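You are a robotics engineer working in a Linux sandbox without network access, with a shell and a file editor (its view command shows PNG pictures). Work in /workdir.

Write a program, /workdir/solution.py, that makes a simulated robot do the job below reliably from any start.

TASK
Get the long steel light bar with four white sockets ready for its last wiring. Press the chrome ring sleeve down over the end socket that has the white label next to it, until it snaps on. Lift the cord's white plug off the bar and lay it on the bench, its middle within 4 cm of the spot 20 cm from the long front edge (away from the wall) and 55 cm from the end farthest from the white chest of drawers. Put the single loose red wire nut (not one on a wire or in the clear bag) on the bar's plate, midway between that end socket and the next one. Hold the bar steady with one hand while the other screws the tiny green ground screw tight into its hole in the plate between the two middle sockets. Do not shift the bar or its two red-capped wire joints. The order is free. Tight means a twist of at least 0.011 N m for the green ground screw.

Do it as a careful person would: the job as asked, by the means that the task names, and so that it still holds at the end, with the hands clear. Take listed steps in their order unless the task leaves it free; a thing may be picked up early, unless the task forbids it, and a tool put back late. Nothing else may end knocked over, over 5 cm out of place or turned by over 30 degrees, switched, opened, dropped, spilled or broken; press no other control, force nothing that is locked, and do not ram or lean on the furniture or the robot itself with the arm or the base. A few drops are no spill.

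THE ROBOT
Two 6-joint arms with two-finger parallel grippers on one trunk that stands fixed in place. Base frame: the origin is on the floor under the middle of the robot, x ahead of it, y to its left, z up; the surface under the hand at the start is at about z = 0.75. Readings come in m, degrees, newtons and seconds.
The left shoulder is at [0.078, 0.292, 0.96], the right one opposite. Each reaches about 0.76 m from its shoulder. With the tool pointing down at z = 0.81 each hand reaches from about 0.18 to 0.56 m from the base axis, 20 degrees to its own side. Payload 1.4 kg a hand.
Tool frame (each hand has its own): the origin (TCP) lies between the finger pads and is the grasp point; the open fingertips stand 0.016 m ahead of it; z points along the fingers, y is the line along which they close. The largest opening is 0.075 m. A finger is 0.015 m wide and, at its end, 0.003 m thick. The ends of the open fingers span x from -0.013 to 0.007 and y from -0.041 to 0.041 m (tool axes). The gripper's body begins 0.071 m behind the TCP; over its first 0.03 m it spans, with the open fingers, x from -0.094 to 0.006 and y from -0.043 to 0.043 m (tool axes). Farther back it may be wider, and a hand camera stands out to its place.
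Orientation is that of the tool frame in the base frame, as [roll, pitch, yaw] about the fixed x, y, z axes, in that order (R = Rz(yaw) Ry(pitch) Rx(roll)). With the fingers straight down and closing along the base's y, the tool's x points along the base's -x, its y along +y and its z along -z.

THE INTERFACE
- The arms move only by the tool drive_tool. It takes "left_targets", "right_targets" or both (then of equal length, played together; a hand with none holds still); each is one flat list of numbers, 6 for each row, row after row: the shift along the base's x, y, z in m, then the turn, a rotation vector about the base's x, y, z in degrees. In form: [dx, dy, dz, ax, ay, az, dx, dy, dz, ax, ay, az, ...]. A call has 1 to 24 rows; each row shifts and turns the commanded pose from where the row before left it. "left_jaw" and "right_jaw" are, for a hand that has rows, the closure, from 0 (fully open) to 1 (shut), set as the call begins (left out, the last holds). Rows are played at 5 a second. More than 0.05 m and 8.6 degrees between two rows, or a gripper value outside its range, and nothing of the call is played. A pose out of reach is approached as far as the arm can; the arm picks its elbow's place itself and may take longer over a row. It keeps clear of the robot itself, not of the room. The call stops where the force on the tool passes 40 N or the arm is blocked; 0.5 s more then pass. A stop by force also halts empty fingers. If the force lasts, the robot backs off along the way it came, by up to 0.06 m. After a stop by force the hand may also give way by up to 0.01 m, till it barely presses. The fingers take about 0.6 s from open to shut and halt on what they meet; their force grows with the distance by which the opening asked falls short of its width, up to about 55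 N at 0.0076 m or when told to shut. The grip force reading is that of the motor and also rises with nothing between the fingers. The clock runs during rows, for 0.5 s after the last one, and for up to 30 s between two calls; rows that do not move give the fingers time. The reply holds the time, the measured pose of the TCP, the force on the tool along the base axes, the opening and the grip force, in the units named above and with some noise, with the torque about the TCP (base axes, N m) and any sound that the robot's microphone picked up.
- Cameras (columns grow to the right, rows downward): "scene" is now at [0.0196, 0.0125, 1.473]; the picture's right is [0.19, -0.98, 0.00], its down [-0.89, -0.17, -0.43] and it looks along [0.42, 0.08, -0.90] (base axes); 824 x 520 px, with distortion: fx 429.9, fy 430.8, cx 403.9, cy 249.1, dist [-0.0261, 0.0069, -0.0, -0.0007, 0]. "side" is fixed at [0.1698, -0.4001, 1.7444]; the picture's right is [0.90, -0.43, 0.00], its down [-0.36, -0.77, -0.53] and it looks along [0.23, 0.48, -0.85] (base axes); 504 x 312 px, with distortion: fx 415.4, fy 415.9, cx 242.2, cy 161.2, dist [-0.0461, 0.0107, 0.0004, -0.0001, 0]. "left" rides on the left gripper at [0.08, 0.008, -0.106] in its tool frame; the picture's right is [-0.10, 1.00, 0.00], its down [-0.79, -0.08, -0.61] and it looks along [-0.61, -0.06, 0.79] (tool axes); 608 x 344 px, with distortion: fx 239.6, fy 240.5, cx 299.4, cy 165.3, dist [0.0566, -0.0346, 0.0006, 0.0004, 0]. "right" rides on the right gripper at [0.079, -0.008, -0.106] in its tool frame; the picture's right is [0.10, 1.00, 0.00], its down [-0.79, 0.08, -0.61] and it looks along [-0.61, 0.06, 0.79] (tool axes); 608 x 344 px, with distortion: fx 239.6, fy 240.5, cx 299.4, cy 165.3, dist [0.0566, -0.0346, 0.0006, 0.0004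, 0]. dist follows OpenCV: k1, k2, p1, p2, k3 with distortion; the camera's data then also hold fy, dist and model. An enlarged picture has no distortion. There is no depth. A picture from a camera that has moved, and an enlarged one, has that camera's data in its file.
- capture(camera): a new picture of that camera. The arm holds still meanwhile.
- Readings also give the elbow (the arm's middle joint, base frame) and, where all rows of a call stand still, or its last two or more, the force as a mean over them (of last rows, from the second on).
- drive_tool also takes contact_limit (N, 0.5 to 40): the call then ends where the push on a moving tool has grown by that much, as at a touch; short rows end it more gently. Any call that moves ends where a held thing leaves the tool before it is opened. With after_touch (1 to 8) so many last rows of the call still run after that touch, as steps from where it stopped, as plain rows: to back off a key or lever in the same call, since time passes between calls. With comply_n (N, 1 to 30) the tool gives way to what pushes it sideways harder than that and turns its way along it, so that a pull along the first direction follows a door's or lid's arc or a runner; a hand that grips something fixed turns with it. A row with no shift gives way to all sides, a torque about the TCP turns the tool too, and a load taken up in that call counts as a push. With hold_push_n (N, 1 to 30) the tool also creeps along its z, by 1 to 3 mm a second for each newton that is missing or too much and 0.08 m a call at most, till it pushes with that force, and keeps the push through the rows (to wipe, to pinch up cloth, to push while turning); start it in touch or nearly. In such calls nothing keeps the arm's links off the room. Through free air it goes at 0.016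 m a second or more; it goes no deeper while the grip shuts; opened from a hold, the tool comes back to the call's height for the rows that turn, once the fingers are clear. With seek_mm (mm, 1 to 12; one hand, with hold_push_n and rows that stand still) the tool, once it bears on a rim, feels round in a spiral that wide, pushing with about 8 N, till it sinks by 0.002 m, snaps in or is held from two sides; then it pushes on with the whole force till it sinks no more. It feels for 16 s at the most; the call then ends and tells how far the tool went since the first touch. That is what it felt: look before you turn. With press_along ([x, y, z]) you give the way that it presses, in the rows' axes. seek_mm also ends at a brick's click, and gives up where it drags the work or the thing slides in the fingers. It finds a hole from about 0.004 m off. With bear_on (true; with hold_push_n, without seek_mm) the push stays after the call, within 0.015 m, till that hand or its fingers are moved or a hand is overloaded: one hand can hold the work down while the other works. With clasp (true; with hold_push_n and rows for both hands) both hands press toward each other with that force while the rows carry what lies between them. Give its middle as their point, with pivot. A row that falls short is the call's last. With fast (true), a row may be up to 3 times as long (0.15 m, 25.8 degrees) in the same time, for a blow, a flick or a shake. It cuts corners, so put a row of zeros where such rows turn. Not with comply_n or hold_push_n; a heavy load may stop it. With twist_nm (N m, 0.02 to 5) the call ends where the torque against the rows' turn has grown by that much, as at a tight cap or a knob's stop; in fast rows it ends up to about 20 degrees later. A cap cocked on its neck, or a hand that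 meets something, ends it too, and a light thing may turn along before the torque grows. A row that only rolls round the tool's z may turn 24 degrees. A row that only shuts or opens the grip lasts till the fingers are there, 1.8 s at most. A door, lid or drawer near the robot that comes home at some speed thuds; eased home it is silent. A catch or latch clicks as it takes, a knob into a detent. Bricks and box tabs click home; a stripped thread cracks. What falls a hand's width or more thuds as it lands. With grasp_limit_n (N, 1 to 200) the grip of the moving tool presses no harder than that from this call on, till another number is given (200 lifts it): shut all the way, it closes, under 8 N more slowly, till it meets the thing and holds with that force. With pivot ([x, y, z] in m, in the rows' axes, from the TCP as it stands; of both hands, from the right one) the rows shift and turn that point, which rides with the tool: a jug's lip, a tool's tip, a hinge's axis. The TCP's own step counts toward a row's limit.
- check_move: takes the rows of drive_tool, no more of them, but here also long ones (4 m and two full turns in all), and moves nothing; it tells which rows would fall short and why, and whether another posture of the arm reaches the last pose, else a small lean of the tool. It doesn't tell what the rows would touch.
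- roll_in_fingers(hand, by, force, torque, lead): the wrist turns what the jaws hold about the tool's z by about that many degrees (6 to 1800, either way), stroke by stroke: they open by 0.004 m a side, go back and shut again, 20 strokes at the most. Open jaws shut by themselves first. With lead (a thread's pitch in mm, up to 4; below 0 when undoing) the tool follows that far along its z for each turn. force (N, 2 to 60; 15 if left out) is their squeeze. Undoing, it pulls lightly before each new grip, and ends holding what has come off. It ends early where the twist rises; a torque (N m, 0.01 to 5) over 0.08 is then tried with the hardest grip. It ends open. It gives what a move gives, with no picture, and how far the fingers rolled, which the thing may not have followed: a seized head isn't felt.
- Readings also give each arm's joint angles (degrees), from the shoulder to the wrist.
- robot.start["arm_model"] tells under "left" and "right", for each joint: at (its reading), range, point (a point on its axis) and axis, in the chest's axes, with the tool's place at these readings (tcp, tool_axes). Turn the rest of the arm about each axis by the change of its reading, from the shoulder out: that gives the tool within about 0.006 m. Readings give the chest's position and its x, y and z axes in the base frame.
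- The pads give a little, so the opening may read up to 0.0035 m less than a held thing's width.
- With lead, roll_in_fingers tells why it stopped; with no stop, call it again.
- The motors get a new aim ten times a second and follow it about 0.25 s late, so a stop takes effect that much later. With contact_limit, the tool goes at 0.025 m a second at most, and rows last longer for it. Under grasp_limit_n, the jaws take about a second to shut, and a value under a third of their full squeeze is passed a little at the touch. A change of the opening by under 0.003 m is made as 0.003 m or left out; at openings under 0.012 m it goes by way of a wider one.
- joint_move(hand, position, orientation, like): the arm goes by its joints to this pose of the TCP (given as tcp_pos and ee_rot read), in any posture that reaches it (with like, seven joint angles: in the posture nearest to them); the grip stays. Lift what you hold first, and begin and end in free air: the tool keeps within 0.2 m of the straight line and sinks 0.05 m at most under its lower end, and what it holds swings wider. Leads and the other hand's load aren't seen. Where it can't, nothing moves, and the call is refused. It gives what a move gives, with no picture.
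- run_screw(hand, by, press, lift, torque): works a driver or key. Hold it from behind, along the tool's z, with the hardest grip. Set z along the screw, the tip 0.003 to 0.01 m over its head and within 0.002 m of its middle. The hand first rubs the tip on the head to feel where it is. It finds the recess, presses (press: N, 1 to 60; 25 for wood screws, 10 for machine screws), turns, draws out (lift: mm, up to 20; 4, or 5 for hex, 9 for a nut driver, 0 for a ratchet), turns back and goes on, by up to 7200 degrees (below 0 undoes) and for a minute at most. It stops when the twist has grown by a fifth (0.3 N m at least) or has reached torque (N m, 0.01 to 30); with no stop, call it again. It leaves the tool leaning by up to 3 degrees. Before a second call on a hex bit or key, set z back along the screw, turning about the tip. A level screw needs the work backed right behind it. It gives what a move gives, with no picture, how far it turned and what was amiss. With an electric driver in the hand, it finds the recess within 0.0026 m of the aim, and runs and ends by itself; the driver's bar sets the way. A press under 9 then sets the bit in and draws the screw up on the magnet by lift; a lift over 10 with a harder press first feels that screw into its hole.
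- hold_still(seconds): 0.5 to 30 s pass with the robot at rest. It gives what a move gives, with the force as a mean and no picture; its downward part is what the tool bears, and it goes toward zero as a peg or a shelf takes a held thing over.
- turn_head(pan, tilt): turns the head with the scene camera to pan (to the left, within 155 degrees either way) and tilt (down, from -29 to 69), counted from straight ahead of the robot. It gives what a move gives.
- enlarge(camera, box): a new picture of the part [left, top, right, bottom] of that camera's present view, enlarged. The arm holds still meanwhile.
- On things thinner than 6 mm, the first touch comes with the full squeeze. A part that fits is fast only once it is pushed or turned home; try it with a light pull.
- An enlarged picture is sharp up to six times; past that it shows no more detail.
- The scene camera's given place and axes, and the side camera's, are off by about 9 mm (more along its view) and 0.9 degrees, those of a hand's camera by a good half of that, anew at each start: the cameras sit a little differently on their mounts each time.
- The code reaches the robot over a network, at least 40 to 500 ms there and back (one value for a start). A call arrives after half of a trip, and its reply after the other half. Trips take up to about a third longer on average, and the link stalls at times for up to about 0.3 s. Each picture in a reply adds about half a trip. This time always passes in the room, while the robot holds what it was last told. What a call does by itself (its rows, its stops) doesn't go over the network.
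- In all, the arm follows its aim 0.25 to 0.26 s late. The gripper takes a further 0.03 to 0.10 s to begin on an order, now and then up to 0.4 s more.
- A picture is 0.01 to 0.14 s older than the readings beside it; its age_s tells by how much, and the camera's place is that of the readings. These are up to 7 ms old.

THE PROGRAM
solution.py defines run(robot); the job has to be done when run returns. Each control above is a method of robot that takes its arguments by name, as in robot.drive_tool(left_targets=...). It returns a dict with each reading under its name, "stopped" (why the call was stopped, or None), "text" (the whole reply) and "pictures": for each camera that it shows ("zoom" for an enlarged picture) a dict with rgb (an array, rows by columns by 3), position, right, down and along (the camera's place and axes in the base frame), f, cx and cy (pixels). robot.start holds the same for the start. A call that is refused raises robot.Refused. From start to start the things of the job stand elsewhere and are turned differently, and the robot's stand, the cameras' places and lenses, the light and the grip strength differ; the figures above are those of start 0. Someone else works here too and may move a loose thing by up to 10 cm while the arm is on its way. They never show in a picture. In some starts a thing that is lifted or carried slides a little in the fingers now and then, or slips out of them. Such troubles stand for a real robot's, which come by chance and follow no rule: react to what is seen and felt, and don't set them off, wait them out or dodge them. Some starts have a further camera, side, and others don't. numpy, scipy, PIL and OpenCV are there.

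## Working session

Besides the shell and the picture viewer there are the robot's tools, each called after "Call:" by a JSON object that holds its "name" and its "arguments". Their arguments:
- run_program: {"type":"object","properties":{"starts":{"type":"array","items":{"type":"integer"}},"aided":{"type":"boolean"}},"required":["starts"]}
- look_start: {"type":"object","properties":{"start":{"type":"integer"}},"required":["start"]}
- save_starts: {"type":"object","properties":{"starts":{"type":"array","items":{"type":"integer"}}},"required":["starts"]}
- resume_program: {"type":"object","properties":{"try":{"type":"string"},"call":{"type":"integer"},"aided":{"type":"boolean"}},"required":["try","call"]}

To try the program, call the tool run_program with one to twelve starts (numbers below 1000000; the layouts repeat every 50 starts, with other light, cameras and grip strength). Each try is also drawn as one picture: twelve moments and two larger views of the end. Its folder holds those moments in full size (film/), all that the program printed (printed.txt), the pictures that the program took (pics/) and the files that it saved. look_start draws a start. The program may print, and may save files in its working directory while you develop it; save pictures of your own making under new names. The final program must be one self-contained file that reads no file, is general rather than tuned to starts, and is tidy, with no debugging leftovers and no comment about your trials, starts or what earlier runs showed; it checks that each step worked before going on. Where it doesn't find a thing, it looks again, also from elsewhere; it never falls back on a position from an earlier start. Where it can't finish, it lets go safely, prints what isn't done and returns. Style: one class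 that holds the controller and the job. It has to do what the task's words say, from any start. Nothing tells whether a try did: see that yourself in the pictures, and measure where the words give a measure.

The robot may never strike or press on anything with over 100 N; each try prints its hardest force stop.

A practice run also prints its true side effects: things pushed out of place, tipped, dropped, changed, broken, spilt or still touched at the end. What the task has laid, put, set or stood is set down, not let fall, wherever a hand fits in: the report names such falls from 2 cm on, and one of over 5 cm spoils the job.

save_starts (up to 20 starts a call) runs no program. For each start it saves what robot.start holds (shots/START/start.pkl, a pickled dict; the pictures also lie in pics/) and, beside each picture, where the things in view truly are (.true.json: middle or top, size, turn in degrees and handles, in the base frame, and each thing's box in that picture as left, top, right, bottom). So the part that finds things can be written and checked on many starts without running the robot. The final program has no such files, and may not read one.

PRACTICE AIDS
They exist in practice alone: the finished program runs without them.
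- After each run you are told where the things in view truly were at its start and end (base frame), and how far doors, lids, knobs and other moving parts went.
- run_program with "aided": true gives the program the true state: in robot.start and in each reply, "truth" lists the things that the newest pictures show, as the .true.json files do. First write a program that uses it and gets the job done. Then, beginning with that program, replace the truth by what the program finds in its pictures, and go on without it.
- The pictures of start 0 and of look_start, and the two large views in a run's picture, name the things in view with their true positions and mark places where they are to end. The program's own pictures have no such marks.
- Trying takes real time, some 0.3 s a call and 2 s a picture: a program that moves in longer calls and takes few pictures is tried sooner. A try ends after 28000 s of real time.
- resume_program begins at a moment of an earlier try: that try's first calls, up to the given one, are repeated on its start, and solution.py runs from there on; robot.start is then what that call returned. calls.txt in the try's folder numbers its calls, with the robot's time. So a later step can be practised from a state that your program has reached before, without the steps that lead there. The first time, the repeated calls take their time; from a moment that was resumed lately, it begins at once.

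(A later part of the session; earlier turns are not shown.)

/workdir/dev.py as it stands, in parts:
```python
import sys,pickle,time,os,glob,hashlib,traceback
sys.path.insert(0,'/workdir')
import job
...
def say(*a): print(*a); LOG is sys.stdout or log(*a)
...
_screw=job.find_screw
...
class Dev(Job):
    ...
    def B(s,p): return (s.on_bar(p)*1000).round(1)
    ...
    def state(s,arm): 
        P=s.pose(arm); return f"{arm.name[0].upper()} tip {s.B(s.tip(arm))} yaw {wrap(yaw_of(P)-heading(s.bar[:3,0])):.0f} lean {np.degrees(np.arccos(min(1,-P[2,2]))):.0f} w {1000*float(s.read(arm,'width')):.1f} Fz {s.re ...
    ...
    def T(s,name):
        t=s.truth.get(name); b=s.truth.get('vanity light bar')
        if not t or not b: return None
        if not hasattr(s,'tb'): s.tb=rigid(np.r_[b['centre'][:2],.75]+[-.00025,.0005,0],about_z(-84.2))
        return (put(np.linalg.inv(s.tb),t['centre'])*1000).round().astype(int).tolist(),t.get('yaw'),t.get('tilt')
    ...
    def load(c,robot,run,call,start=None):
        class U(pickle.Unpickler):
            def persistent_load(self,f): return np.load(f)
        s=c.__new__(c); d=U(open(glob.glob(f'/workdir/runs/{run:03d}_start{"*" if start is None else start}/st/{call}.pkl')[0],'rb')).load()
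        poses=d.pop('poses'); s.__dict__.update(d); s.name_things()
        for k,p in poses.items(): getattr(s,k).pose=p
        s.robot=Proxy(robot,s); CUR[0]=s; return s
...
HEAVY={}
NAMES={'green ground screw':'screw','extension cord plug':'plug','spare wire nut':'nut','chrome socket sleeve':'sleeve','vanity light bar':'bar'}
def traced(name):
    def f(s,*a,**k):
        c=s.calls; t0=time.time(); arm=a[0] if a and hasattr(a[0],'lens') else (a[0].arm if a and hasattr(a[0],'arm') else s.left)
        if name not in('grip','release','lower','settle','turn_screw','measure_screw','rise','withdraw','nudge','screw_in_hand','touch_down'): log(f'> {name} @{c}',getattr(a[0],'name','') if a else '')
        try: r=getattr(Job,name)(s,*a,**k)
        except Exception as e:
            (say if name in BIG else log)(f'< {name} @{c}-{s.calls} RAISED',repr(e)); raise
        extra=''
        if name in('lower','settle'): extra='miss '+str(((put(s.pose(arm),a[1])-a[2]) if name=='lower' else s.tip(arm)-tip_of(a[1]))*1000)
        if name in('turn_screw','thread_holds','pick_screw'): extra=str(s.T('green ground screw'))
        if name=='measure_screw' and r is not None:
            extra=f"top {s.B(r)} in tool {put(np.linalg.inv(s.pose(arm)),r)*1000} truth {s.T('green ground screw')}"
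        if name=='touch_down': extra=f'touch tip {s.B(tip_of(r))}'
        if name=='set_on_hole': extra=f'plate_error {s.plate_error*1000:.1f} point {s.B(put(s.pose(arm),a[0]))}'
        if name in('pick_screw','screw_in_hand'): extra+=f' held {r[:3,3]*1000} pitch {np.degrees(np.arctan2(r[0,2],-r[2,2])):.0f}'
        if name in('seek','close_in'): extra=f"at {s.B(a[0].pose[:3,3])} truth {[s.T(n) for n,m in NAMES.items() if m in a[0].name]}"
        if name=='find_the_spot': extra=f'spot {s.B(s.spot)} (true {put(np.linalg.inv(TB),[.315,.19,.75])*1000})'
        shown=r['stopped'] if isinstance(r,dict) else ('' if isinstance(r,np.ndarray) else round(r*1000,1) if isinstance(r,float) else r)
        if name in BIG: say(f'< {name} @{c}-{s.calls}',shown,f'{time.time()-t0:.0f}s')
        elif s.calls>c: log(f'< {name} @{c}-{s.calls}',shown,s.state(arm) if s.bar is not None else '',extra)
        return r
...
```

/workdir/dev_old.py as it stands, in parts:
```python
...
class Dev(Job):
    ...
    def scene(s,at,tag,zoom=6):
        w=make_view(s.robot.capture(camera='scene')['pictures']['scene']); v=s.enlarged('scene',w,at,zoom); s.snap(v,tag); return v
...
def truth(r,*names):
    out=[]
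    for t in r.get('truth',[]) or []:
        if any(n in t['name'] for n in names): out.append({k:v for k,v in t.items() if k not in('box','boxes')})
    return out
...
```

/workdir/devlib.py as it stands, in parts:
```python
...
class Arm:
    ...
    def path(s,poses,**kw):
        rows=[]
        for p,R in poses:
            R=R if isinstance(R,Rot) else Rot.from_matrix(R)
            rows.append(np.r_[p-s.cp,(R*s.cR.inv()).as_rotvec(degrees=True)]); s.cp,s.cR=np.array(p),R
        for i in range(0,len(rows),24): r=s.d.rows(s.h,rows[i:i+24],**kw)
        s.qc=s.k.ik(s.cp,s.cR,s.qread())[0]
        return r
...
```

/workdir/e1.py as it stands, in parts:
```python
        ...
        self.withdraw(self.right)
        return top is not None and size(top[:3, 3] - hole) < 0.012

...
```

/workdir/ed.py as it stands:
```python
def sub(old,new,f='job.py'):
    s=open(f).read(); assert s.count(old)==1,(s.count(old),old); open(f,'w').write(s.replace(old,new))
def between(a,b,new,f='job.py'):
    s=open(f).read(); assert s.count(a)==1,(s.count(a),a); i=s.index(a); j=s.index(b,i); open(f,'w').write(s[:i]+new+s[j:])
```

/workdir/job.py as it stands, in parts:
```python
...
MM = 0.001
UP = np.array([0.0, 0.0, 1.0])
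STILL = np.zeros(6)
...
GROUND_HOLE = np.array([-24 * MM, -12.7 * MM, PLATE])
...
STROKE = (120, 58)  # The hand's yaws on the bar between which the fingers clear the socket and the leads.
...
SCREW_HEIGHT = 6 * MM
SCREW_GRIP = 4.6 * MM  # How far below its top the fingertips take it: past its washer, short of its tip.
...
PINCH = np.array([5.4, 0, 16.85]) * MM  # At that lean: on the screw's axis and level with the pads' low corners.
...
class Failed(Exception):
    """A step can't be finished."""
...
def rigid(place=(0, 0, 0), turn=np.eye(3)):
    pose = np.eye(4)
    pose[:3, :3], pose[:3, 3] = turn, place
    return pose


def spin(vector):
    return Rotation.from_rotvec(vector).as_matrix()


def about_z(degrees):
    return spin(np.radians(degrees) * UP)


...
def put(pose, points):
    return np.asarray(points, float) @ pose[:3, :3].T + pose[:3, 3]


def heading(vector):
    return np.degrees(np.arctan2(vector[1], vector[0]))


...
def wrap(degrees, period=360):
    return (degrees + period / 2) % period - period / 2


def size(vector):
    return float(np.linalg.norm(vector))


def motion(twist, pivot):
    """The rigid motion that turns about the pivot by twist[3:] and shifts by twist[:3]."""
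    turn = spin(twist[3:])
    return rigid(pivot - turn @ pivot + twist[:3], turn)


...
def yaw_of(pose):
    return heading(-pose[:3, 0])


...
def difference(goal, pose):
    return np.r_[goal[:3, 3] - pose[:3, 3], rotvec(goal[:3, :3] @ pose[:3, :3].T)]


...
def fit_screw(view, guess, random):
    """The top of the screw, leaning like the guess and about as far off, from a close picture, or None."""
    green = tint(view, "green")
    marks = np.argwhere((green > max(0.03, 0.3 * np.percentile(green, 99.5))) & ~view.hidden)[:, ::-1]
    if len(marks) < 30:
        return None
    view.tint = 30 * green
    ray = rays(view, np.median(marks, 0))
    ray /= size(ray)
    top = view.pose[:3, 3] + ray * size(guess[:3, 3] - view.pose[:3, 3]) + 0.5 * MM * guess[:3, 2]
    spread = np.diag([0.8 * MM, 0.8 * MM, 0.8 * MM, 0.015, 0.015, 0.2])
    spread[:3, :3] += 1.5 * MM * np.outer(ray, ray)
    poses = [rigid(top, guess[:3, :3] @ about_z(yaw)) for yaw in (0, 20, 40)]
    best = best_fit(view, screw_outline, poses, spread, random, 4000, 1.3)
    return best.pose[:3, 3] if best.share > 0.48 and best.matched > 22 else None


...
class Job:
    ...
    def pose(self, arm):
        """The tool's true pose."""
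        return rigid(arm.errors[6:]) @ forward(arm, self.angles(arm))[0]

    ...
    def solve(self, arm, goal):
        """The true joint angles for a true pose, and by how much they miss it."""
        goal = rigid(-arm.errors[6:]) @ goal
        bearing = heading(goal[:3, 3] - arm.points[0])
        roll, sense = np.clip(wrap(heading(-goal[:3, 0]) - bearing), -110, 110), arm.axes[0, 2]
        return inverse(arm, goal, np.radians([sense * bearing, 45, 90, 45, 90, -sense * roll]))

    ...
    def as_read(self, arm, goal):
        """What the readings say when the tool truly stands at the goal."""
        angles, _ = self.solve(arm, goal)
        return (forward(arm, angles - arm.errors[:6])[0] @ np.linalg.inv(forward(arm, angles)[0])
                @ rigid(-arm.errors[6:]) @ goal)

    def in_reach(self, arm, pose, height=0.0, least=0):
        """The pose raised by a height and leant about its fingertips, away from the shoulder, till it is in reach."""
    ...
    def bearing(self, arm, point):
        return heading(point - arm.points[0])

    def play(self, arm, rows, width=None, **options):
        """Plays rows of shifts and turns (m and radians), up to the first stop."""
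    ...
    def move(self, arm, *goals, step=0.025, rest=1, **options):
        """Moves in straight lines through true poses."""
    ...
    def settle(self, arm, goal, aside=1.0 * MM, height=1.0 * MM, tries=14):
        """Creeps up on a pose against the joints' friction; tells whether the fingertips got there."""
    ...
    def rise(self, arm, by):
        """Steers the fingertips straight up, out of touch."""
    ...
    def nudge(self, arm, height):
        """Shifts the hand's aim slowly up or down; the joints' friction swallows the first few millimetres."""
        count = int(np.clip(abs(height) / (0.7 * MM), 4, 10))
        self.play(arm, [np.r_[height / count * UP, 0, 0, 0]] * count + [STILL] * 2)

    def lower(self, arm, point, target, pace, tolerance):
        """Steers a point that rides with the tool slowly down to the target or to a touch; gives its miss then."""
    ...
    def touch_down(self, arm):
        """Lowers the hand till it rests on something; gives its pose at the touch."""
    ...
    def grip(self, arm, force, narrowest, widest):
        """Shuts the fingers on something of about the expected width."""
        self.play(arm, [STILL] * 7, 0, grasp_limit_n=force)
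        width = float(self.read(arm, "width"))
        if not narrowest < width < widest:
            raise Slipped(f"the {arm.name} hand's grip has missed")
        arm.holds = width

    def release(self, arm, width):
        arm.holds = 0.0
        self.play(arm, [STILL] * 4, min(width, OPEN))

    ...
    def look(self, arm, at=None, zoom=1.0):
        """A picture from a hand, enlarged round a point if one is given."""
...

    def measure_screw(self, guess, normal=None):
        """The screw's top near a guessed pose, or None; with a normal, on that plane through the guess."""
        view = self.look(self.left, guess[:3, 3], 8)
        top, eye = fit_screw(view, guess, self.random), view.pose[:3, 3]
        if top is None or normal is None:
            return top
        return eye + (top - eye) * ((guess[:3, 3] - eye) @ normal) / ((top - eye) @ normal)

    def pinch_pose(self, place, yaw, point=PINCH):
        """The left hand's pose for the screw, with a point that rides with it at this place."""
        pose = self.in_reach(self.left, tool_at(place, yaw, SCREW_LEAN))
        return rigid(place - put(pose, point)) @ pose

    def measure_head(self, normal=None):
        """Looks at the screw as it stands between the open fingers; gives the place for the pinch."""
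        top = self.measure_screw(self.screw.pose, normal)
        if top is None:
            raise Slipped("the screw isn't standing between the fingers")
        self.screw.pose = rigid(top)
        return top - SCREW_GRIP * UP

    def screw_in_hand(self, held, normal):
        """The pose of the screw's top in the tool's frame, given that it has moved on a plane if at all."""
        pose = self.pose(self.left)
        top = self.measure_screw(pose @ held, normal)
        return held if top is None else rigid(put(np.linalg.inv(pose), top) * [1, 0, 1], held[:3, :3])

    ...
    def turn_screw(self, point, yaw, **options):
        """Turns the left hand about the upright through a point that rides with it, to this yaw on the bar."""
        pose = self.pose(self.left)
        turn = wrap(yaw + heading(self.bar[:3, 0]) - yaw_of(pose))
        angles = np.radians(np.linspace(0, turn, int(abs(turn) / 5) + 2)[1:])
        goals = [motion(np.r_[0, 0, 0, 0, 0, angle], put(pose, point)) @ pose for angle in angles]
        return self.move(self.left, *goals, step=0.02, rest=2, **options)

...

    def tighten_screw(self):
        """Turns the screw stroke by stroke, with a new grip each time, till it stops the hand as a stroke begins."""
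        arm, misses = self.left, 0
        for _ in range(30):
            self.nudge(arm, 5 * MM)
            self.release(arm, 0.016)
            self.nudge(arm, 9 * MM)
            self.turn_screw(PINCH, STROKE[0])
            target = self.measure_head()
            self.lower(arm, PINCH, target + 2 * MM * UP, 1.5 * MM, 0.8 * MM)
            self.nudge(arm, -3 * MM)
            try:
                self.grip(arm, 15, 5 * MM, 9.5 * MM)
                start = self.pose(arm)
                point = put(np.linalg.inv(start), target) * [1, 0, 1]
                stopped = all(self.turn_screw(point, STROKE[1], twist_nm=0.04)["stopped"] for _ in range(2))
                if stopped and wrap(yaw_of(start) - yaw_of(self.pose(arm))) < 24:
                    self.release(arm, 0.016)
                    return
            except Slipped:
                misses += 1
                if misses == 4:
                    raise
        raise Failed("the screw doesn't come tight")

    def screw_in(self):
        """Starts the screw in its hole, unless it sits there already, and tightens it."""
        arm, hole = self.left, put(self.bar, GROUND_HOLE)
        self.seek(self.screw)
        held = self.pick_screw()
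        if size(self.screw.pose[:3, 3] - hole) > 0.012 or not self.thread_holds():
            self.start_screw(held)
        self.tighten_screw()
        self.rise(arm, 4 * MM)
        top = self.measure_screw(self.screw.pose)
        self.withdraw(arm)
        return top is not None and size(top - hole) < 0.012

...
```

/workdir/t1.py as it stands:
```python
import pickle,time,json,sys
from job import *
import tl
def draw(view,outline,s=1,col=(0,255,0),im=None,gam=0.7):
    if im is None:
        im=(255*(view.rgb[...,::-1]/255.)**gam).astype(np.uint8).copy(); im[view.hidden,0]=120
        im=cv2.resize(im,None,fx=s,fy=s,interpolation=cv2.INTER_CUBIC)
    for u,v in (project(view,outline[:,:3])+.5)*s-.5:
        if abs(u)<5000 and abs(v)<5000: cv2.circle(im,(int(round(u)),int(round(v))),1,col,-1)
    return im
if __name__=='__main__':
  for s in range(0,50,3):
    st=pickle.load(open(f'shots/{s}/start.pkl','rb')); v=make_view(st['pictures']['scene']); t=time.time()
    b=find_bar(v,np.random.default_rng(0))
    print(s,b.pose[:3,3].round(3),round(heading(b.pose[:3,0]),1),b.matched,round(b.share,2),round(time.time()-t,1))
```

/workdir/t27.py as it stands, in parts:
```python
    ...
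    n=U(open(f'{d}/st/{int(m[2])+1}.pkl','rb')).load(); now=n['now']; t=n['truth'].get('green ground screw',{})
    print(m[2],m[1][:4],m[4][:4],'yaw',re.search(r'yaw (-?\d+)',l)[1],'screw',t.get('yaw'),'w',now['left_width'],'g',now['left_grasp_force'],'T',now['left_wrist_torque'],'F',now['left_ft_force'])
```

```bash
cd /workdir
python - <<'E'
from ed import *
sub('''    """The top of the screw, leaning like the guess and about as far off, from a close picture, or None."""''','''    """The pose of the screw's top, leaning like the guess and about as far off, from a close picture, or None."""''')
sub('''    return best.pose[:3, 3] if best.share > 0.48 and best.matched > 22 else None''','''    return best.pose if best.share > 0.48 and best.matched > 22 else None''')
between('''    def measure_screw(self, guess, normal=None):''','''    def pinch_pose(''','''    def measure_screw(self, guess, normal=None):
        """The pose of the screw's top near a guess, or None; with a normal, on that plane through the guess."""
        view = self.look(self.left, guess[:3, 3], 8)
        top, eye = fit_screw(view, guess, self.random), view.pose[:3, 3]
        if top is not None and normal is not None:
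            top[:3, 3] = eye + (top[:3, 3] - eye) * ((guess[:3, 3] - eye) @ normal) / ((top[:3, 3] - eye) @ normal)
        return top

''')
sub('''        self.screw.pose = rigid(top)
        return top - SCREW_GRIP * UP''','''        self.screw.pose = rigid(top[:3, 3], about_z(heading(top[:3, 0])))
        return top[:3, 3] - SCREW_GRIP * UP''')
sub('''rigid(put(np.linalg.inv(pose), top) * [1, 0, 1], held[:3, :3])''','''rigid(put(np.linalg.inv(pose), top[:3, 3]) * [1, 0, 1], held[:3, :3])''')
sub('''top is not None and size(top - hole) < 0.012''','''top is not None and size(top[:3, 3] - hole) < 0.012''')
sub('''            extra=f"top {s.B(r)} in tool {put(np.linalg.inv(s.pose(arm)),r)*1000} truth {s.T('green ground screw')}"''','''            extra=f"top {s.B(r[:3,3])} in tool {put(np.linalg.inv(s.pose(arm)),r[:3,3])*1000} hex-hand {wrap(heading(r[:3,0])-yaw_of(s.pose(arm)),60):.1f} truth {s.T('green ground screw')}"''','dev.py')
E
cat > exA.py <<'E'
import sys; sys.path.insert(0,'/workdir')
from dev import *
def stroke(s,point,yaw,pivot,**o):
    arm=s.left; pose=s.pose(arm); turn=wrap(yaw+heading(s.bar[:3,0])-yaw_of(pose))
    angles=np.radians(np.linspace(0,turn,int(abs(turn)/5)+2)[1:])
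    goals=[motion(np.r_[0,0,0,0,0,a],put(pose,point))@pose for a in angles]
    if not pivot: return s.move(arm,*goals,step=0.02,rest=2,**o)
    rows=[];last=arm.reading
    for g in goals:
        aim=s.as_read(arm,g); way=difference(aim,last); way[:3]=put(aim,point)-put(last,point); rows.append(way); last=aim
    return s.play(arm,rows+[STILL]*2,pivot=(arm.reading[:3,:3]@point).tolist(),**o)
def loop(s,pivot,twist,force,n=16,seats=3):
    arm=s.left; hy=lambda: wrap(yaw_of(s.pose(arm))-heading(s.bar[:3,0])); ty=lambda: s.T('green ground screw')[1]
    for k in range(n):
        s.nudge(arm,5*MM); s.release(arm,0.016); s.nudge(arm,9*MM); s.turn_screw(PINCH,STROKE[0])
        target=s.measure_head(); hexy=wrap(heading(s.screw.pose[:3,0])-heading(s.bar[:3,0])-90,60)+90
        s.lower(arm,PINCH,target+2*MM*UP,1.5*MM,0.8*MM); s.nudge(arm,-3*MM)
        t0=ty()
        s.grip(arm,force,5*MM,9.5*MM); t1=ty(); w0=s.now['left_width']
        point=put(np.linalg.inv(s.pose(arm)),target)*[1,0,1]
        try: r=stroke(s,point,STROKE[1],pivot,twist_nm=twist)
        except Slipped: say(k,'slipped'); continue
        out=f"{k} hex {hexy:.0f} truth {t0}>{t1}>{ty()} hand {hy():.0f} g {s.now['left_grasp_force']} w {w0*1e3:.1f}>{s.now['left_width']*1e3:.1f} {'STOP' if r['stopped'] else ''}"
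        if r['stopped']:
            m=s.measure_screw(s.screw.pose)
            if m is not None: out+=f" lag {wrap(heading(m[:3,0])-yaw_of(s.pose(arm)),60):.1f}"
            seats-=1
        say(out,'z',s.truth['green ground screw']['centre'][2])
        if seats==0: break
    s.release(arm,0.016); s.rise(arm,4*MM); s.measure_head(); say('end',ty(),s.truth['vanity light bar']['centre'])
E
cat > solution.py <<'E'
import sys; sys.path.insert(0,'/workdir')
from exA import *
def run(robot):
    s=Dev.load(robot,48,240,15); loop(s,True,0.04,15,seats=5)
E
```

```text
(no output)
```

Call:
{"name": "resume_program", "arguments": {"try": "048_start15", "call": 240, "aided": true}}

```text
start 15: the program ran to its end; ended at 708 s after 133 calls; force stops 0; side effects: light bar is still touched; picture: runs/050_start15/film.png
truly, at the start (base frame, m): fourth lampholder middle [0.529, -0.147, 0.767], turned to 0.0 degrees (shut -2.0, open 2.0); extension cord plug middle [0.506, -0.038, 0.76], turned -121.0 degrees; bench top top [0.46, -0.11, 0.75], turned -90.0 degrees; spare wire nut middle [0.295, -0.128, 0.762], turned -44.0 degrees; light bar last gap top [0.514, -0.076, 0.752], turned -84.0 degrees; vanity light bar middle [0.507, 0.069, 0.76], turned -84.0 degrees; wire nut middle [0.418, 0.044, 0.757], turned -152.0 degrees; wire nut middle [0.428, 0.068, 0.757], turned -127.0 degrees; white wire splice middle [0.423, 0.035, 0.757], turned -152.0 degrees; neutral cord tail middle [0.431, -0.015, 0.753]; live cord tail middle [0.447, 0.001, 0.753]; white lead middle [0.494, 0.016, 0.78]; black lead middle [0.501, 0.012, 0.784]; second lampholder middle [0.499, 0.142, 0.767], turned to 0.0 degrees (shut -2.0, open 2.0); split cord end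 middle [0.438, -0.062, 0.752], turned -90.0 degrees; extension cord middle [0.442, -0.062, 0.754]
truly, at the end (base frame, m): fourth lampholder middle [0.529, -0.147, 0.767], turned to 0.0 degrees (shut -2.0, open 2.0); extension cord plug middle [0.306, 0.195, 0.758], turned 148.0 degrees; bench top top [0.46, -0.11, 0.75], turned -90.0 degrees; spare wire nut middle [0.295, -0.128, 0.762], turned -44.0 degrees; light bar last gap top [0.514, -0.075, 0.752], turned -84.0 degrees; vanity light bar middle [0.507, 0.07, 0.76], turned -84.0 degrees; green ground screw middle [0.492, 0.092, 0.754], turned -17.0 degrees; second lampholder middle [0.499, 0.142, 0.767], turned to 0.0 degrees (shut -2.0, open 2.0); wire nut middle [0.428, 0.069, 0.757], turned -127.0 degrees; split cord end middle [0.438, -0.062, 0.752], turned -90.0 degrees; white lead middle [0.493, 0.016, 0.78]; black lead middle [0.5, 0.012, 0.784]; wire nut middle [0.417, 0.045, 0.757], turned -151.0 degrees; third lampholder middle [0.514, -0.003, 0.767], turned to 0.0 degrees (shut -2.0, open 2.0); live cord tail middle [0.447, 0.001, 0.753]; extension cord middle [0.416, -0.024, 0.754]
truly, parts that move: fourth lampholder turns from -2 (shut) to 2 (open) degrees: 0 at the start, 0 to 0 on the way, 0 at the end; second lampholder turns from -2 (shut) to 2 (open) degrees: 0 at the start, 0 to 0 on the way, 0 at the end; first lampholder turns from -2 (shut) to 2 (open) degrees: 0 at the start, 0 to 0 on the way, 0 at the end; reset button slides from 0 (shut) to 3 (open) mm: -0 at the start, -0 to -0 on the way, -0 at the end; test button slides from 0 (shut) to 3 (open) mm: -0 at the start, -0 to -0 on the way, -0 at the end; desk lamp swivel turns from -60 (shut) to 60 (open) degrees: 0 at the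 start, 0 to 0 on the way, 0 at the end; third lampholder turns from -2 (shut) to 2 (open) degrees: 0 at the start, 0 to 0 on the way, 0 at the end
0 hex 118 truth -86.0>-86.0>-146.0 hand 58 g 9.8 w 7.0>7.0  z 0.755
1 hex 119 truth -145.0>-145.0>155.0 hand 58 g 12.2 w 7.0>7.0  z 0.755
2 hex 119 truth 155.0>155.0>98.0 hand 61 g 13.7 w 6.8>6.8 STOP lag 2.9 z 0.755
3 hex 62 truth 98.0>96.0>59.0 hand 84 g 18.5 w 6.8>6.8 STOP lag 0.4 z 0.754
4 hex 83 truth 59.0>58.0>39.0 hand 111 g 25.3 w 7.5>7.3 STOP lag 10.8 z 0.754
5 hex 112 truth 28.0>33.0>3.0 hand 87 g 21.2 w 6.8>6.8 STOP lag 0.3 z 0.754
6 hex 87 truth 4.0>1.0>-17.0 hand 102 g 26.7 w 7.5>7.5 STOP lag 24.5 z 0.754
end -17.0 [0.507, 0.07, 0.76]
```

```bash
cd /workdir; cat > solution.py <<'E'
import sys; sys.path.insert(0,'/workdir')
from exA import *
def run(robot):
    s=Dev.load(robot,48,240,15); loop(s,False,0.1,30,n=17,seats=5)
E
```

```text
(no output)
```

Call:
{"name": "resume_program", "arguments": {"try": "048_start15", "call": 240, "aided": true}}

```text
start 15: the program ran to its end; ended at 991 s after 265 calls; force stops 0; side effects: light bar is still touched; picture: runs/051_start15/film.png
truly, at the start (base frame, m): fourth lampholder middle [0.529, -0.147, 0.767], turned to 0.0 degrees (shut -2.0, open 2.0); extension cord plug middle [0.506, -0.038, 0.76], turned -121.0 degrees; bench top top [0.46, -0.11, 0.75], turned -90.0 degrees; spare wire nut middle [0.295, -0.128, 0.762], turned -44.0 degrees; light bar last gap top [0.514, -0.076, 0.752], turned -84.0 degrees; vanity light bar middle [0.507, 0.069, 0.76], turned -84.0 degrees; wire nut middle [0.418, 0.044, 0.757], turned -152.0 degrees; wire nut middle [0.428, 0.068, 0.757], turned -127.0 degrees; white wire splice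 middle [0.423, 0.035, 0.757], turned -152.0 degrees; neutral cord tail middle [0.431, -0.015, 0.753]; live cord tail middle [0.447, 0.001, 0.753]; white lead middle [0.494, 0.016, 0.78]; black lead middle [0.501, 0.012, 0.784]; second lampholder middle [0.499, 0.142, 0.767], turned to 0.0 degrees (shut -2.0, open 2.0); split cord end middle [0.438, -0.062, 0.752], turned -90.0 degrees; extension cord middle [0.442, -0.062, 0.754]
truly, at the end (base frame, m): fourth lampholder middle [0.529, -0.146, 0.767], turned to 0.0 degrees (shut -2.0, open 2.0); extension cord plug middle [0.306, 0.195, 0.758], turned 148.0 degrees; bench top top [0.46, -0.11, 0.75], turned -90.0 degrees; spare wire nut middle [0.295, -0.128, 0.762], turned -44.0 degrees; light bar last gap top [0.514, -0.075, 0.752], turned -84.0 degrees; vanity light bar middle [0.507, 0.07, 0.76], turned -84.0 degrees; green ground screw middle [0.492, 0.092, 0.753], turned -41.0 degrees; second lampholder middle [0.5, 0.142, 0.767], turned to 0.0 degrees (shut -2.0, open 2.0); black wire splice middle [0.436, 0.063, 0.757], turned -127.0 degrees; wire nut middle [0.428, 0.069, 0.757], turned -127.0 degrees; split cord end middle [0.439, -0.061, 0.752], turned -90.0 degrees; white lead middle [0.493, 0.016, 0.78]; black lead middle [0.5, 0.013, 0.784]; wire nut middle [0.417, 0.044, 0.757], turned -151.0 degrees; white wire splice middle [0.422, 0.035, 0.757], turned -151.0 degrees; third lampholder middle [0.515, -0.002, 0.767], turned to 0.0 degrees (shut -2.0, open 2.0)
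truly, parts that move: fourth lampholder turns from -2 (shut) to 2 (open) degrees: 0 at the start, 0 to 0 on the way, 0 at the end; second lampholder turns from -2 (shut) to 2 (open) degrees: 0 at the start, 0 to 0 on the way, 0 at the end; third lampholder turns from -2 (shut) to 2 (open) degrees: 0 at the start, 0 to 0 on the way, 0 at the end
0 hex 117 truth -86.0>-86.0>-146.0 hand 58 g 42.3 w 6.5>6.5  z 0.755
1 hex 118 truth -146.0>-144.0>153.0 hand 58 g 41.6 w 6.5>6.5  z 0.755
2 hex 116 truth 152.0>154.0>94.0 hand 58 g 41.6 w 6.5>6.5  z 0.755
3 hex 118 truth 94.0>95.0>34.0 hand 58 g 42.4 w 6.5>6.5  z 0.754
4 hex 119 truth 35.0>35.0>-27.0 hand 58 g 42.3 w 6.5>6.5  z 0.754
5 hex 116 truth -27.0>-26.0>-87.0 hand 58 g 41.6 w 6.5>6.5  z 0.754
6 hex 117 truth -87.0>-87.0>-148.0 hand 58 g 42.6 w 6.5>6.5  z 0.754
7 hex 117 truth -148.0>-145.0>153.0 hand 58 g 41.3 w 6.5>6.5  z 0.754
8 hex 116 truth 152.0>154.0>93.0 hand 58 g 42.1 w 6.5>6.5  z 0.754
9 hex 117 truth 93.0>94.0>33.0 hand 58 g 42.8 w 6.5>6.5  z 0.754
10 hex 117 truth 33.0>34.0>-27.0 hand 58 g 41.2 w 6.5>6.5  z 0.753
11 hex 117 truth -26.0>-26.0>-45.0 hand 98 g 41.8 w 6.5>6.5 STOP lag 1.6 z 0.753
12 hex 102 truth -41.0>-36.0>-45.0 hand 97 g 36.4 w 7.0>6.5 STOP lag 4.4 z 0.753
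13 hex 102 truth -41.0>-27.0>-45.0 hand 99 g 41.2 w 6.5>6.5 STOP lag 0.3 z 0.753
14 hex 102 truth -41.0>-38.0>-45.0 hand 98 g 34.2 w 7.0>6.5 STOP lag -0.3 z 0.753
15 hex 102 truth -41.0>-39.0>-43.0 hand 101 g 39.7 w 7.0>6.5 STOP lag -2.2 z 0.753
end -41.0 [0.507, 0.07, 0.76]
```

```bash
cd /workdir
python - <<'E'
from ed import *
between('''    def tighten_screw(self):''','''    def screw_in(self):''','''    def twist_screw(self, head, yaw):
        """Grips the screw's head and turns it to this yaw on the bar; tells whether its twist stopped the hand."""
        self.grip(self.left, 30, 5 * MM, 9.5 * MM)
        point = put(np.linalg.inv(self.pose(self.left)), head) * [1, 0, 1]
        return "torque" in (self.turn_screw(point, yaw, twist_nm=0.1)["stopped"] or "")

    def tighten_screw(self):
        """Turns the screw stroke by stroke till it stops the hand, and stops it again in a fresh grip."""
        arm, misses = self.left, 0
        for _ in range(30):
            self.nudge(arm, 5 * MM)
            self.release(arm, 0.016)
            self.nudge(arm, 9 * MM)
            self.turn_screw(PINCH, STROKE[0])
            head = self.measure_head()
            self.lower(arm, PINCH, head + 2 * MM * UP, 1.5 * MM, 0.8 * MM)
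            self.nudge(arm, -3 * MM)
            try:
                if self.twist_screw(head, STROKE[1]):
                    self.release(arm, 0.016)
                    if self.twist_screw(head, yaw_of(self.pose(arm)) - heading(self.bar[:3, 0]) - 19):
                        self.release(arm, 0.016)
                        return
            except Slipped:
                misses += 1
                if misses == 4:
                    raise
        raise Failed("the screw doesn't come tight")

''')
E
cat > t30.py <<'E'
from dev import *
import json
for st in (0,1,2,3,6,8):
    S=pickle.load(open(f'shots/{st}/start.pkl','rb'))
    class R: start=S
    j=Job(R); t=json.load(open(glob.glob(f'shots/{st}/pics/*scene.true.json')[0]))
    t=t if isinstance(t,list) else t.get('things',t)
    b=[x for x in t if x['name']=='vanity light bar'][0]['centre']
    j.bar=rigid([b[0],b[1],.75],about_z(-84.2)); p=put(j.bar,[-.143,.078,.0014])
    out=f'{st} bar {np.round(b[:2],3).tolist()} bearing {j.bearing(j.left,p)+84.2:.0f}: '
    for y in (54,75,114):
        P=j.pinch_pose(p,y-84.2); P2=j.in_reach(j.left,P,0.04)
        out+=f'yaw {y}: lean {np.degrees(np.arccos(-P[2,2])):.0f}/{np.degrees(np.arccos(-P2[2,2])):.0f} roll {np.degrees(np.arcsin(P[2,1])):.1f} elbow {np.degrees(j.solve(j.left,P)[0][2]):.0f} | '
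    print(out)
E
python t30.py
```

```text
0 bar [0.507, 0.069] bearing 75: yaw 54: lean 25/25 roll -0.0 elbow 77 | yaw 75: lean 25/25 roll -0.0 elbow 79 | yaw 114: lean 25/25 roll -0.0 elbow 73 | 
1 bar [0.507, 0.069] bearing 75: yaw 54: lean 25/25 roll -0.0 elbow 77 | yaw 75: lean 25/25 roll -0.0 elbow 79 | yaw 114: lean 25/25 roll -0.0 elbow 73 | 
2 bar [0.507, 0.019] bearing 70: yaw 54: lean 25/25 roll -0.0 elbow 74 | yaw 75: lean 25/25 roll -0.0 elbow 75 | yaw 114: lean 25/25 roll -0.0 elbow 66 | 
3 bar [0.507, 0.069] bearing 75: yaw 54: lean 25/25 roll -0.0 elbow 77 | yaw 75: lean 25/25 roll -0.0 elbow 79 | yaw 114: lean 25/25 roll -0.0 elbow 73 | 
6 bar [0.557, 0.119] bearing 81: yaw 54: lean 25/25 roll -0.0 elbow 53 | yaw 75: lean 25/25 roll -0.0 elbow 57 | yaw 114: lean 25/25 roll -0.0 elbow 51 | 
8 bar [0.557, 0.119] bearing 81: yaw 54: lean 25/25 roll -0.0 elbow 53 | yaw 75: lean 25/25 roll -0.0 elbow 57 | yaw 114: lean 25/25 roll -0.0 elbow 51 | 
```

```bash
cd /workdir; cat > solution.py <<'E'
import sys; sys.path.insert(0,'/workdir')
from dev import *
def run(robot):
    s=Dev.load(robot,49,179,229); arm=s.left; T=lambda k: say(k,s.state(arm),s.T('green ground screw'))
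    held=rigid(np.array([3.7,0,15.5])*MM,spin([0,np.radians(25),0])@np.diag([-1.,1,-1]))
    point=put(held,-SCREW_HEIGHT*UP); say(point*1000, (s.pose(arm)@held)[:3,2]*100)
    place=put(s.bar,GROUND_HOLE+[0,.012,0])
    s.settle(arm,s.pinch_pose(place+0.009*UP,yaw_of(s.pose(arm)),point),2*MM,2.5*MM); T('over')
    s.lower(arm,point,place+0.8*MM*UP,0.6*MM,2*MM); T('low')
    s.touch_down(arm); T('touch')
    s.release(arm,0.011); T('open')
    s.look(arm,place,8)
    s.touch_down(arm); T('down')
    s.grip(arm,30,5*MM,9.5*MM); T('grip')
    s.release(arm,0.016); T('open')
    s.rise(arm,5*MM); T('up')
    s.look(arm,place,8)
E
```

```text
(no output)
```

Call:
{"name": "resume_program", "arguments": {"try": "049_start229", "call": 179, "aided": true}}

```text
start 229: the program ran to its end; ended at 394 s after 33 calls; force stops 0; side effects: ground screw tipped; light bar is still touched; picture: runs/052_start229/film.png
truly, at the start (base frame, m): fourth lampholder middle [0.529, -0.147, 0.767], turned to 0.0 degrees (shut -2.0, open 2.0); extension cord plug middle [0.506, -0.038, 0.76], turned -121.0 degrees; bench top top [0.46, -0.11, 0.75], turned -90.0 degrees; spare wire nut middle [0.349, -0.078, 0.762], turned 110.0 degrees; light bar last gap top [0.514, -0.076, 0.752], turned -84.0 degrees; vanity light bar middle [0.507, 0.069, 0.76], turned -84.0 degrees; wire nut middle [0.428, 0.068, 0.757], turned -127.0 degrees; wire nut middle [0.418, 0.044, 0.757], turned -152.0 degrees; second lampholder middle [0.499, 0.142, 0.767], turned to 0.0 degrees (shut -2.0, open 2.0); neutral cord tail middle [0.431, -0.015, 0.753]; live cord tail middle [0.447, 0.001, 0.753]; white lead middle [0.494, 0.016, 0.78]; black lead middle [0.501, 0.012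, 0.784]; split cord end middle [0.438, -0.062, 0.752], turned -90.0 degrees; extension cord middle [0.442, -0.062, 0.754]; first lampholder middle [0.485, 0.286, 0.767], turned to 0.0 degrees (shut -2.0, open 2.0)
truly, at the end (base frame, m): fourth lampholder middle [0.53, -0.147, 0.767], turned to 0.0 degrees (shut -2.0, open 2.0); extension cord plug middle [0.307, 0.195, 0.758], turned 148.0 degrees; bench top top [0.46, -0.11, 0.75], turned -90.0 degrees; spare wire nut middle [0.349, -0.078, 0.762], turned 110.0 degrees; light bar last gap top [0.515, -0.076, 0.752], turned -84.0 degrees; vanity light bar middle [0.508, 0.069, 0.76], turned -84.0 degrees; green ground screw middle [0.512, 0.095, 0.755], turned 0.0 degrees; second lampholder middle [0.501, 0.142, 0.767], turned to 0.0 degrees (shut -2.0, open 2.0); split cord end middle [0.437, -0.062, 0.752], turned -89.0 degrees; white lead middle [0.494, 0.016, 0.78]; wire nut middle [0.428, 0.069, 0.757], turned -127.0 degrees; black lead middle [0.501, 0.012, 0.783]; third lampholder middle [0.516, -0.003, 0.767], turned to 0.0 degrees (shut -2.0, open 2.0); wire nut middle [0.418, 0.045, 0.757], turned -152.0 degrees; live cord tail middle [0.446, 0.001, 0.752]; extension cord middle [0.416, -0.024, 0.754]
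truly, parts that move: fourth lampholder turns from -2 (shut) to 2 (open) degrees: 0 at the start, 0 to 0 on the way, 0 at the end; second lampholder turns from -2 (shut) to 2 (open) degrees: 0 at the start, 0 to 0 on the way, 0 at the end; first lampholder turns from -2 (shut) to 2 (open) degrees: 0 at the start, 0 to 0 on the way, 0 at the end; reset button slides from 0 (shut) to 3 (open) mm: -0 at the start, -0 to -0 on the way, -0 at the end; third lampholder turns from -2 (shut) to 2 (open) degrees: 0 at the start, 0 to 0 on the way, 0 at the end
[ 6.2  0.  20.9] [  0.3  -0.3 100. ]
over L tip [-25.8   0.4  19.4] yaw 120 lean 26 w 6.8 Fz 0.5 ([-22, -4, 18], -23.0, 21)
low L tip [-26.6   2.4   9.7] yaw 120 lean 26 w 6.8 Fz 0.9 ([-23, -1, 8], -22.0, 21)
touch L tip [-24.9   4.8   6. ] yaw 120 lean 26 w 6.8 Fz 4.4 ([-21, 1, 5], -22.0, 21)
open L tip [-28.    2.1   4.7] yaw 120 lean 26 w 11.2 Fz 4.2 ([-27, 3, 5], -10.0, 58)
down L tip [-28.    2.1   4.4] yaw 120 lean 26 w 11.2 Fz 5.5 ([-27, 3, 5], -10.0, 58)
grip L tip [-26.1   5.2   4.5] yaw 120 lean 26 w 6.1 Fz 5.4 ([-25, 7, 5], 0.0, 58)
open L tip [-27.1   3.8   4.5] yaw 120 lean 26 w 15.8 Fz 5.7 ([-25, 8, 5], 0.0, 58)
up L tip [-28.3   2.5  12. ] yaw 120 lean 26 w 15.8 Fz -0.7 ([-25, 8, 5], 0.0, 58)
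```

```bash
cd /workdir; ls runs/052_start229/pics | tail; ls runs/049_start229/d03[79]*; python - <<'E'
import cv2,glob,pickle,numpy as np
from dev import *
ims=[pickle.load(open(f'runs/049_start229/d0{n}_screw.pkl','rb'))[0].rgb[...,::-1] for n in (37,39)]
ims+=[cv2.imread(f) for f in sorted(glob.glob('runs/052_start229/pics/*zoom*.png'))[-2:]]
ims=[cv2.resize(i,(608,344)) for i in ims]
cv2.imwrite('v/a.png',np.vstack([np.hstack(ims[:2]),np.hstack(ims[2:])]))
E
```

```text
213_zoom.json
213_zoom.png
235_zoom.json
235_zoom.png
249_zoom.json
249_zoom.png
runs/049_start229/d037_screw.jpg
runs/049_start229/d037_screw.pkl
runs/049_start229/d039_screw.jpg
runs/049_start229/d039_screw.pkl
```

View /workdir/v/a.png

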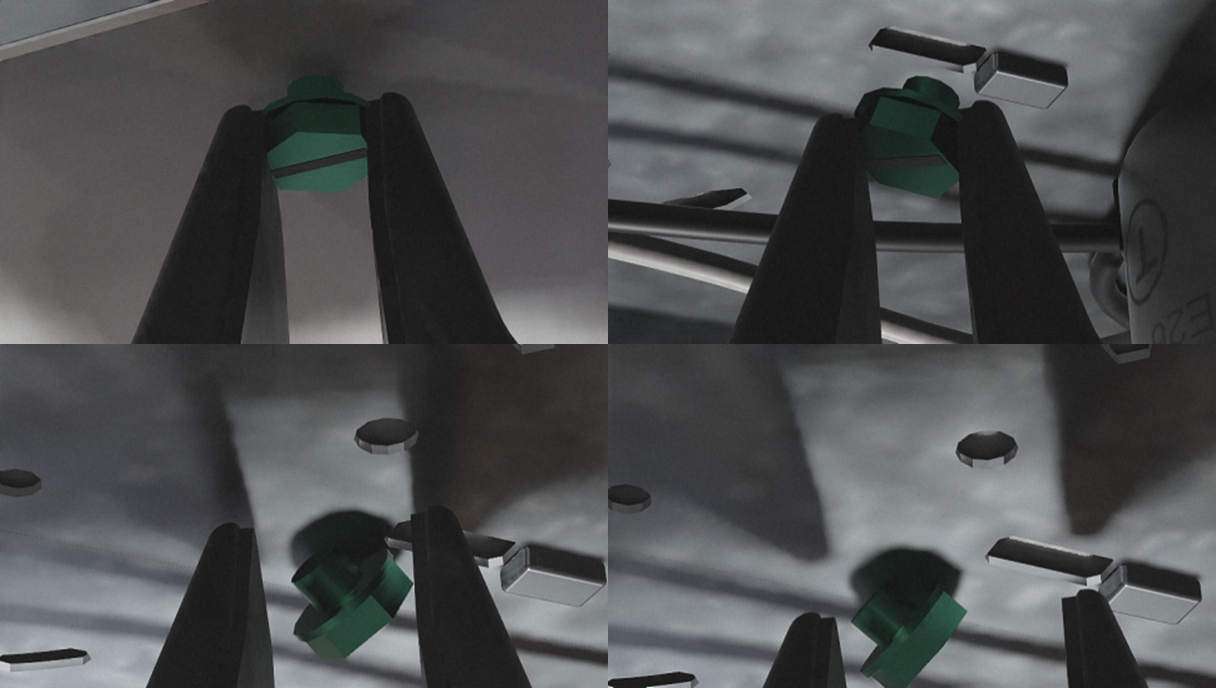

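```bash
cd /workdir
sed -n '/^> lay_plug/,/^> seek @6/p' runs/049_start15/log.txt | sed -n 1,75p | grep -v "locate\|< rise\|nudge" | cut -c1-210 | sed -n 8,60p
```

```text
> calibrate @10 left
< calibrate @10-13 None L tip [-52.1  -7.6 118.3] yaw 82 lean 24 w 74.9 Fz -0.6 
> seek @13 plug
  fit#4 bar 424 0.71 [ 1.5 -0.8  0. ] yaw 0 tilt 0
  fit#5 plug 69 0.44 [125.7  25.2   9. ] yaw -112 tilt 2
< seek @13-15 None L tip [-400.1 -169.7  196.5] yaw 114 lean 1 w 74.9 Fz 1.4 at [125.7  25.2   9. ] truth [([107, -12, 10], -121.0, 90)]
> draw_through @15 
  cord#7 [-38.  -32.5   1.5]
< settle @19-23 True L tip [-38.2 -32.2  30.3] yaw -1 lean 1 w 20.0 Fz 0.6 miss [0.3 0.2 0.8]
  cord#9 [-38.  -31.    1.5]
< settle @25-28 True L tip [-38.4 -31.2  13.2] yaw -1 lean 1 w 20.0 Fz 0.9 miss [-0.3  0.4 -0.3]
  cord#11 [-38.  -33.    1.5]
< settle @30-35 True L tip [-38.3 -31.8   4. ] yaw -0 lean 1 w 20.0 Fz 2.2 miss [1.2 0.4 1. ]
< grip @35-36 None L tip [-38.4 -33.6   3.8] yaw -0 lean 1 w 4.4 Fz 2.5 
< release @40-41 None L tip [-195.4  -34.6   12.9] yaw -0 lean 1 w 20.3 Fz 1.0 
< draw_through @15-41 None L tip [-195.4  -34.6   12.9] yaw -0 lean 1 w 20.3 Fz 1.0 
< lay_plug @5-41 False 189s
> lay_plug @41 
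> seek @41 plug
< withdraw @41-46 None L tip [-196.2  -33.9   63.8] yaw 0 lean 5 w 20.3 Fz -1.9 
  fit#12 bar 444 0.75 [ 1.6 -1.   0. ] yaw 0 tilt 0
  fit#13 plug 110 0.71 [-46.4 -20.5   8.4] yaw 44 tilt 2
< seek @41-49 None L tip [-399.2 -173.9  201.7] yaw 113 lean 1 w 20.3 Fz -1.8 at [-46.4 -20.5   8.4] truth [([-46, -20, 10], -128.0, 90)]
> carry_plug @49 
> close_in @49 plug
  fit#15 plug 75 0.54 [-44.5 -19.1   8.7] yaw 45 tilt 2
  !! call 67 stopped in row 4 (left hand): the arm was blocked (hand on something outside); the commanded pose is now the measured one | left joints allow a turn about the tool's z of: [110.0, -130.0] | stops s
< settle @54-67 RAISED Failed('the left hand is held up')
< close_in @49-67 RAISED Failed('the left hand is held up')
< carry_plug @49-67 RAISED Failed('the left hand is held up')
< lay_plug @41-67 RAISED Failed('the left hand is held up')
> let_go @67 left
< release @67-68 None L tip [-48.6 -20.5  39.9] yaw 45 lean 7 w 36.4 Fz 0.9 
< withdraw @68-70 None L tip [-47.8 -20.4  60.4] yaw 45 lean 8 w 36.4 Fz -2.4 
< let_go @67-70 None L tip [-47.8 -20.4  60.4] yaw 45 lean 8 w 36.4 Fz -2.4 
> lay_plug @70 
> seek @70 plug
  fit#16 bar 421 0.77 [ 1.6 -0.9  0. ] yaw 0 tilt 0
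  fit#17 plug 110 0.71 [-44.8 -19.5   8.8] yaw 44 tilt 2
< seek @70-73 None L tip [-400.5 -171.9  203. ] yaw 113 lean 1 w 36.4 Fz 1.3 at [-44.8 -19.5   8.8] truth [([-46, -19, 10], -129.0, 90)]
> carry_plug @73 
> close_in @73 plug
  fit#19 plug 86 0.61 [-44.4 -19.4   9.1] yaw 47 tilt 2
  !! call 92 stopped in row 4 (left hand): the arm was blocked (hand on something outside); the commanded pose is now the measured one | left joints allow a turn about the tool's z of: [110.0, -130.0] | stops s
< settle @78-92 RAISED Failed('the left hand is held up')
< close_in @73-92 RAISED Failed('the left hand is held up')
< carry_plug @73-92 RAISED Failed('the left hand is held up')
< lay_plug @70-92 RAISED Failed('the left hand is held up')
> let_go @92 left
< release @92-93 None L tip [-47.6 -21.7  39.7] yaw 46 lean 7 w 35.6 Fz 3.5 
< withdraw @93-95 None L tip [-47.  -21.3  62. ] yaw 46 lean 7 w 35.6 Fz -0.6 
< let_go @92-95 None L tip [-47.  -21.3  62. ] yaw 46 lean 7 w 35.6 Fz -0.6 
> lay_plug @95 
```

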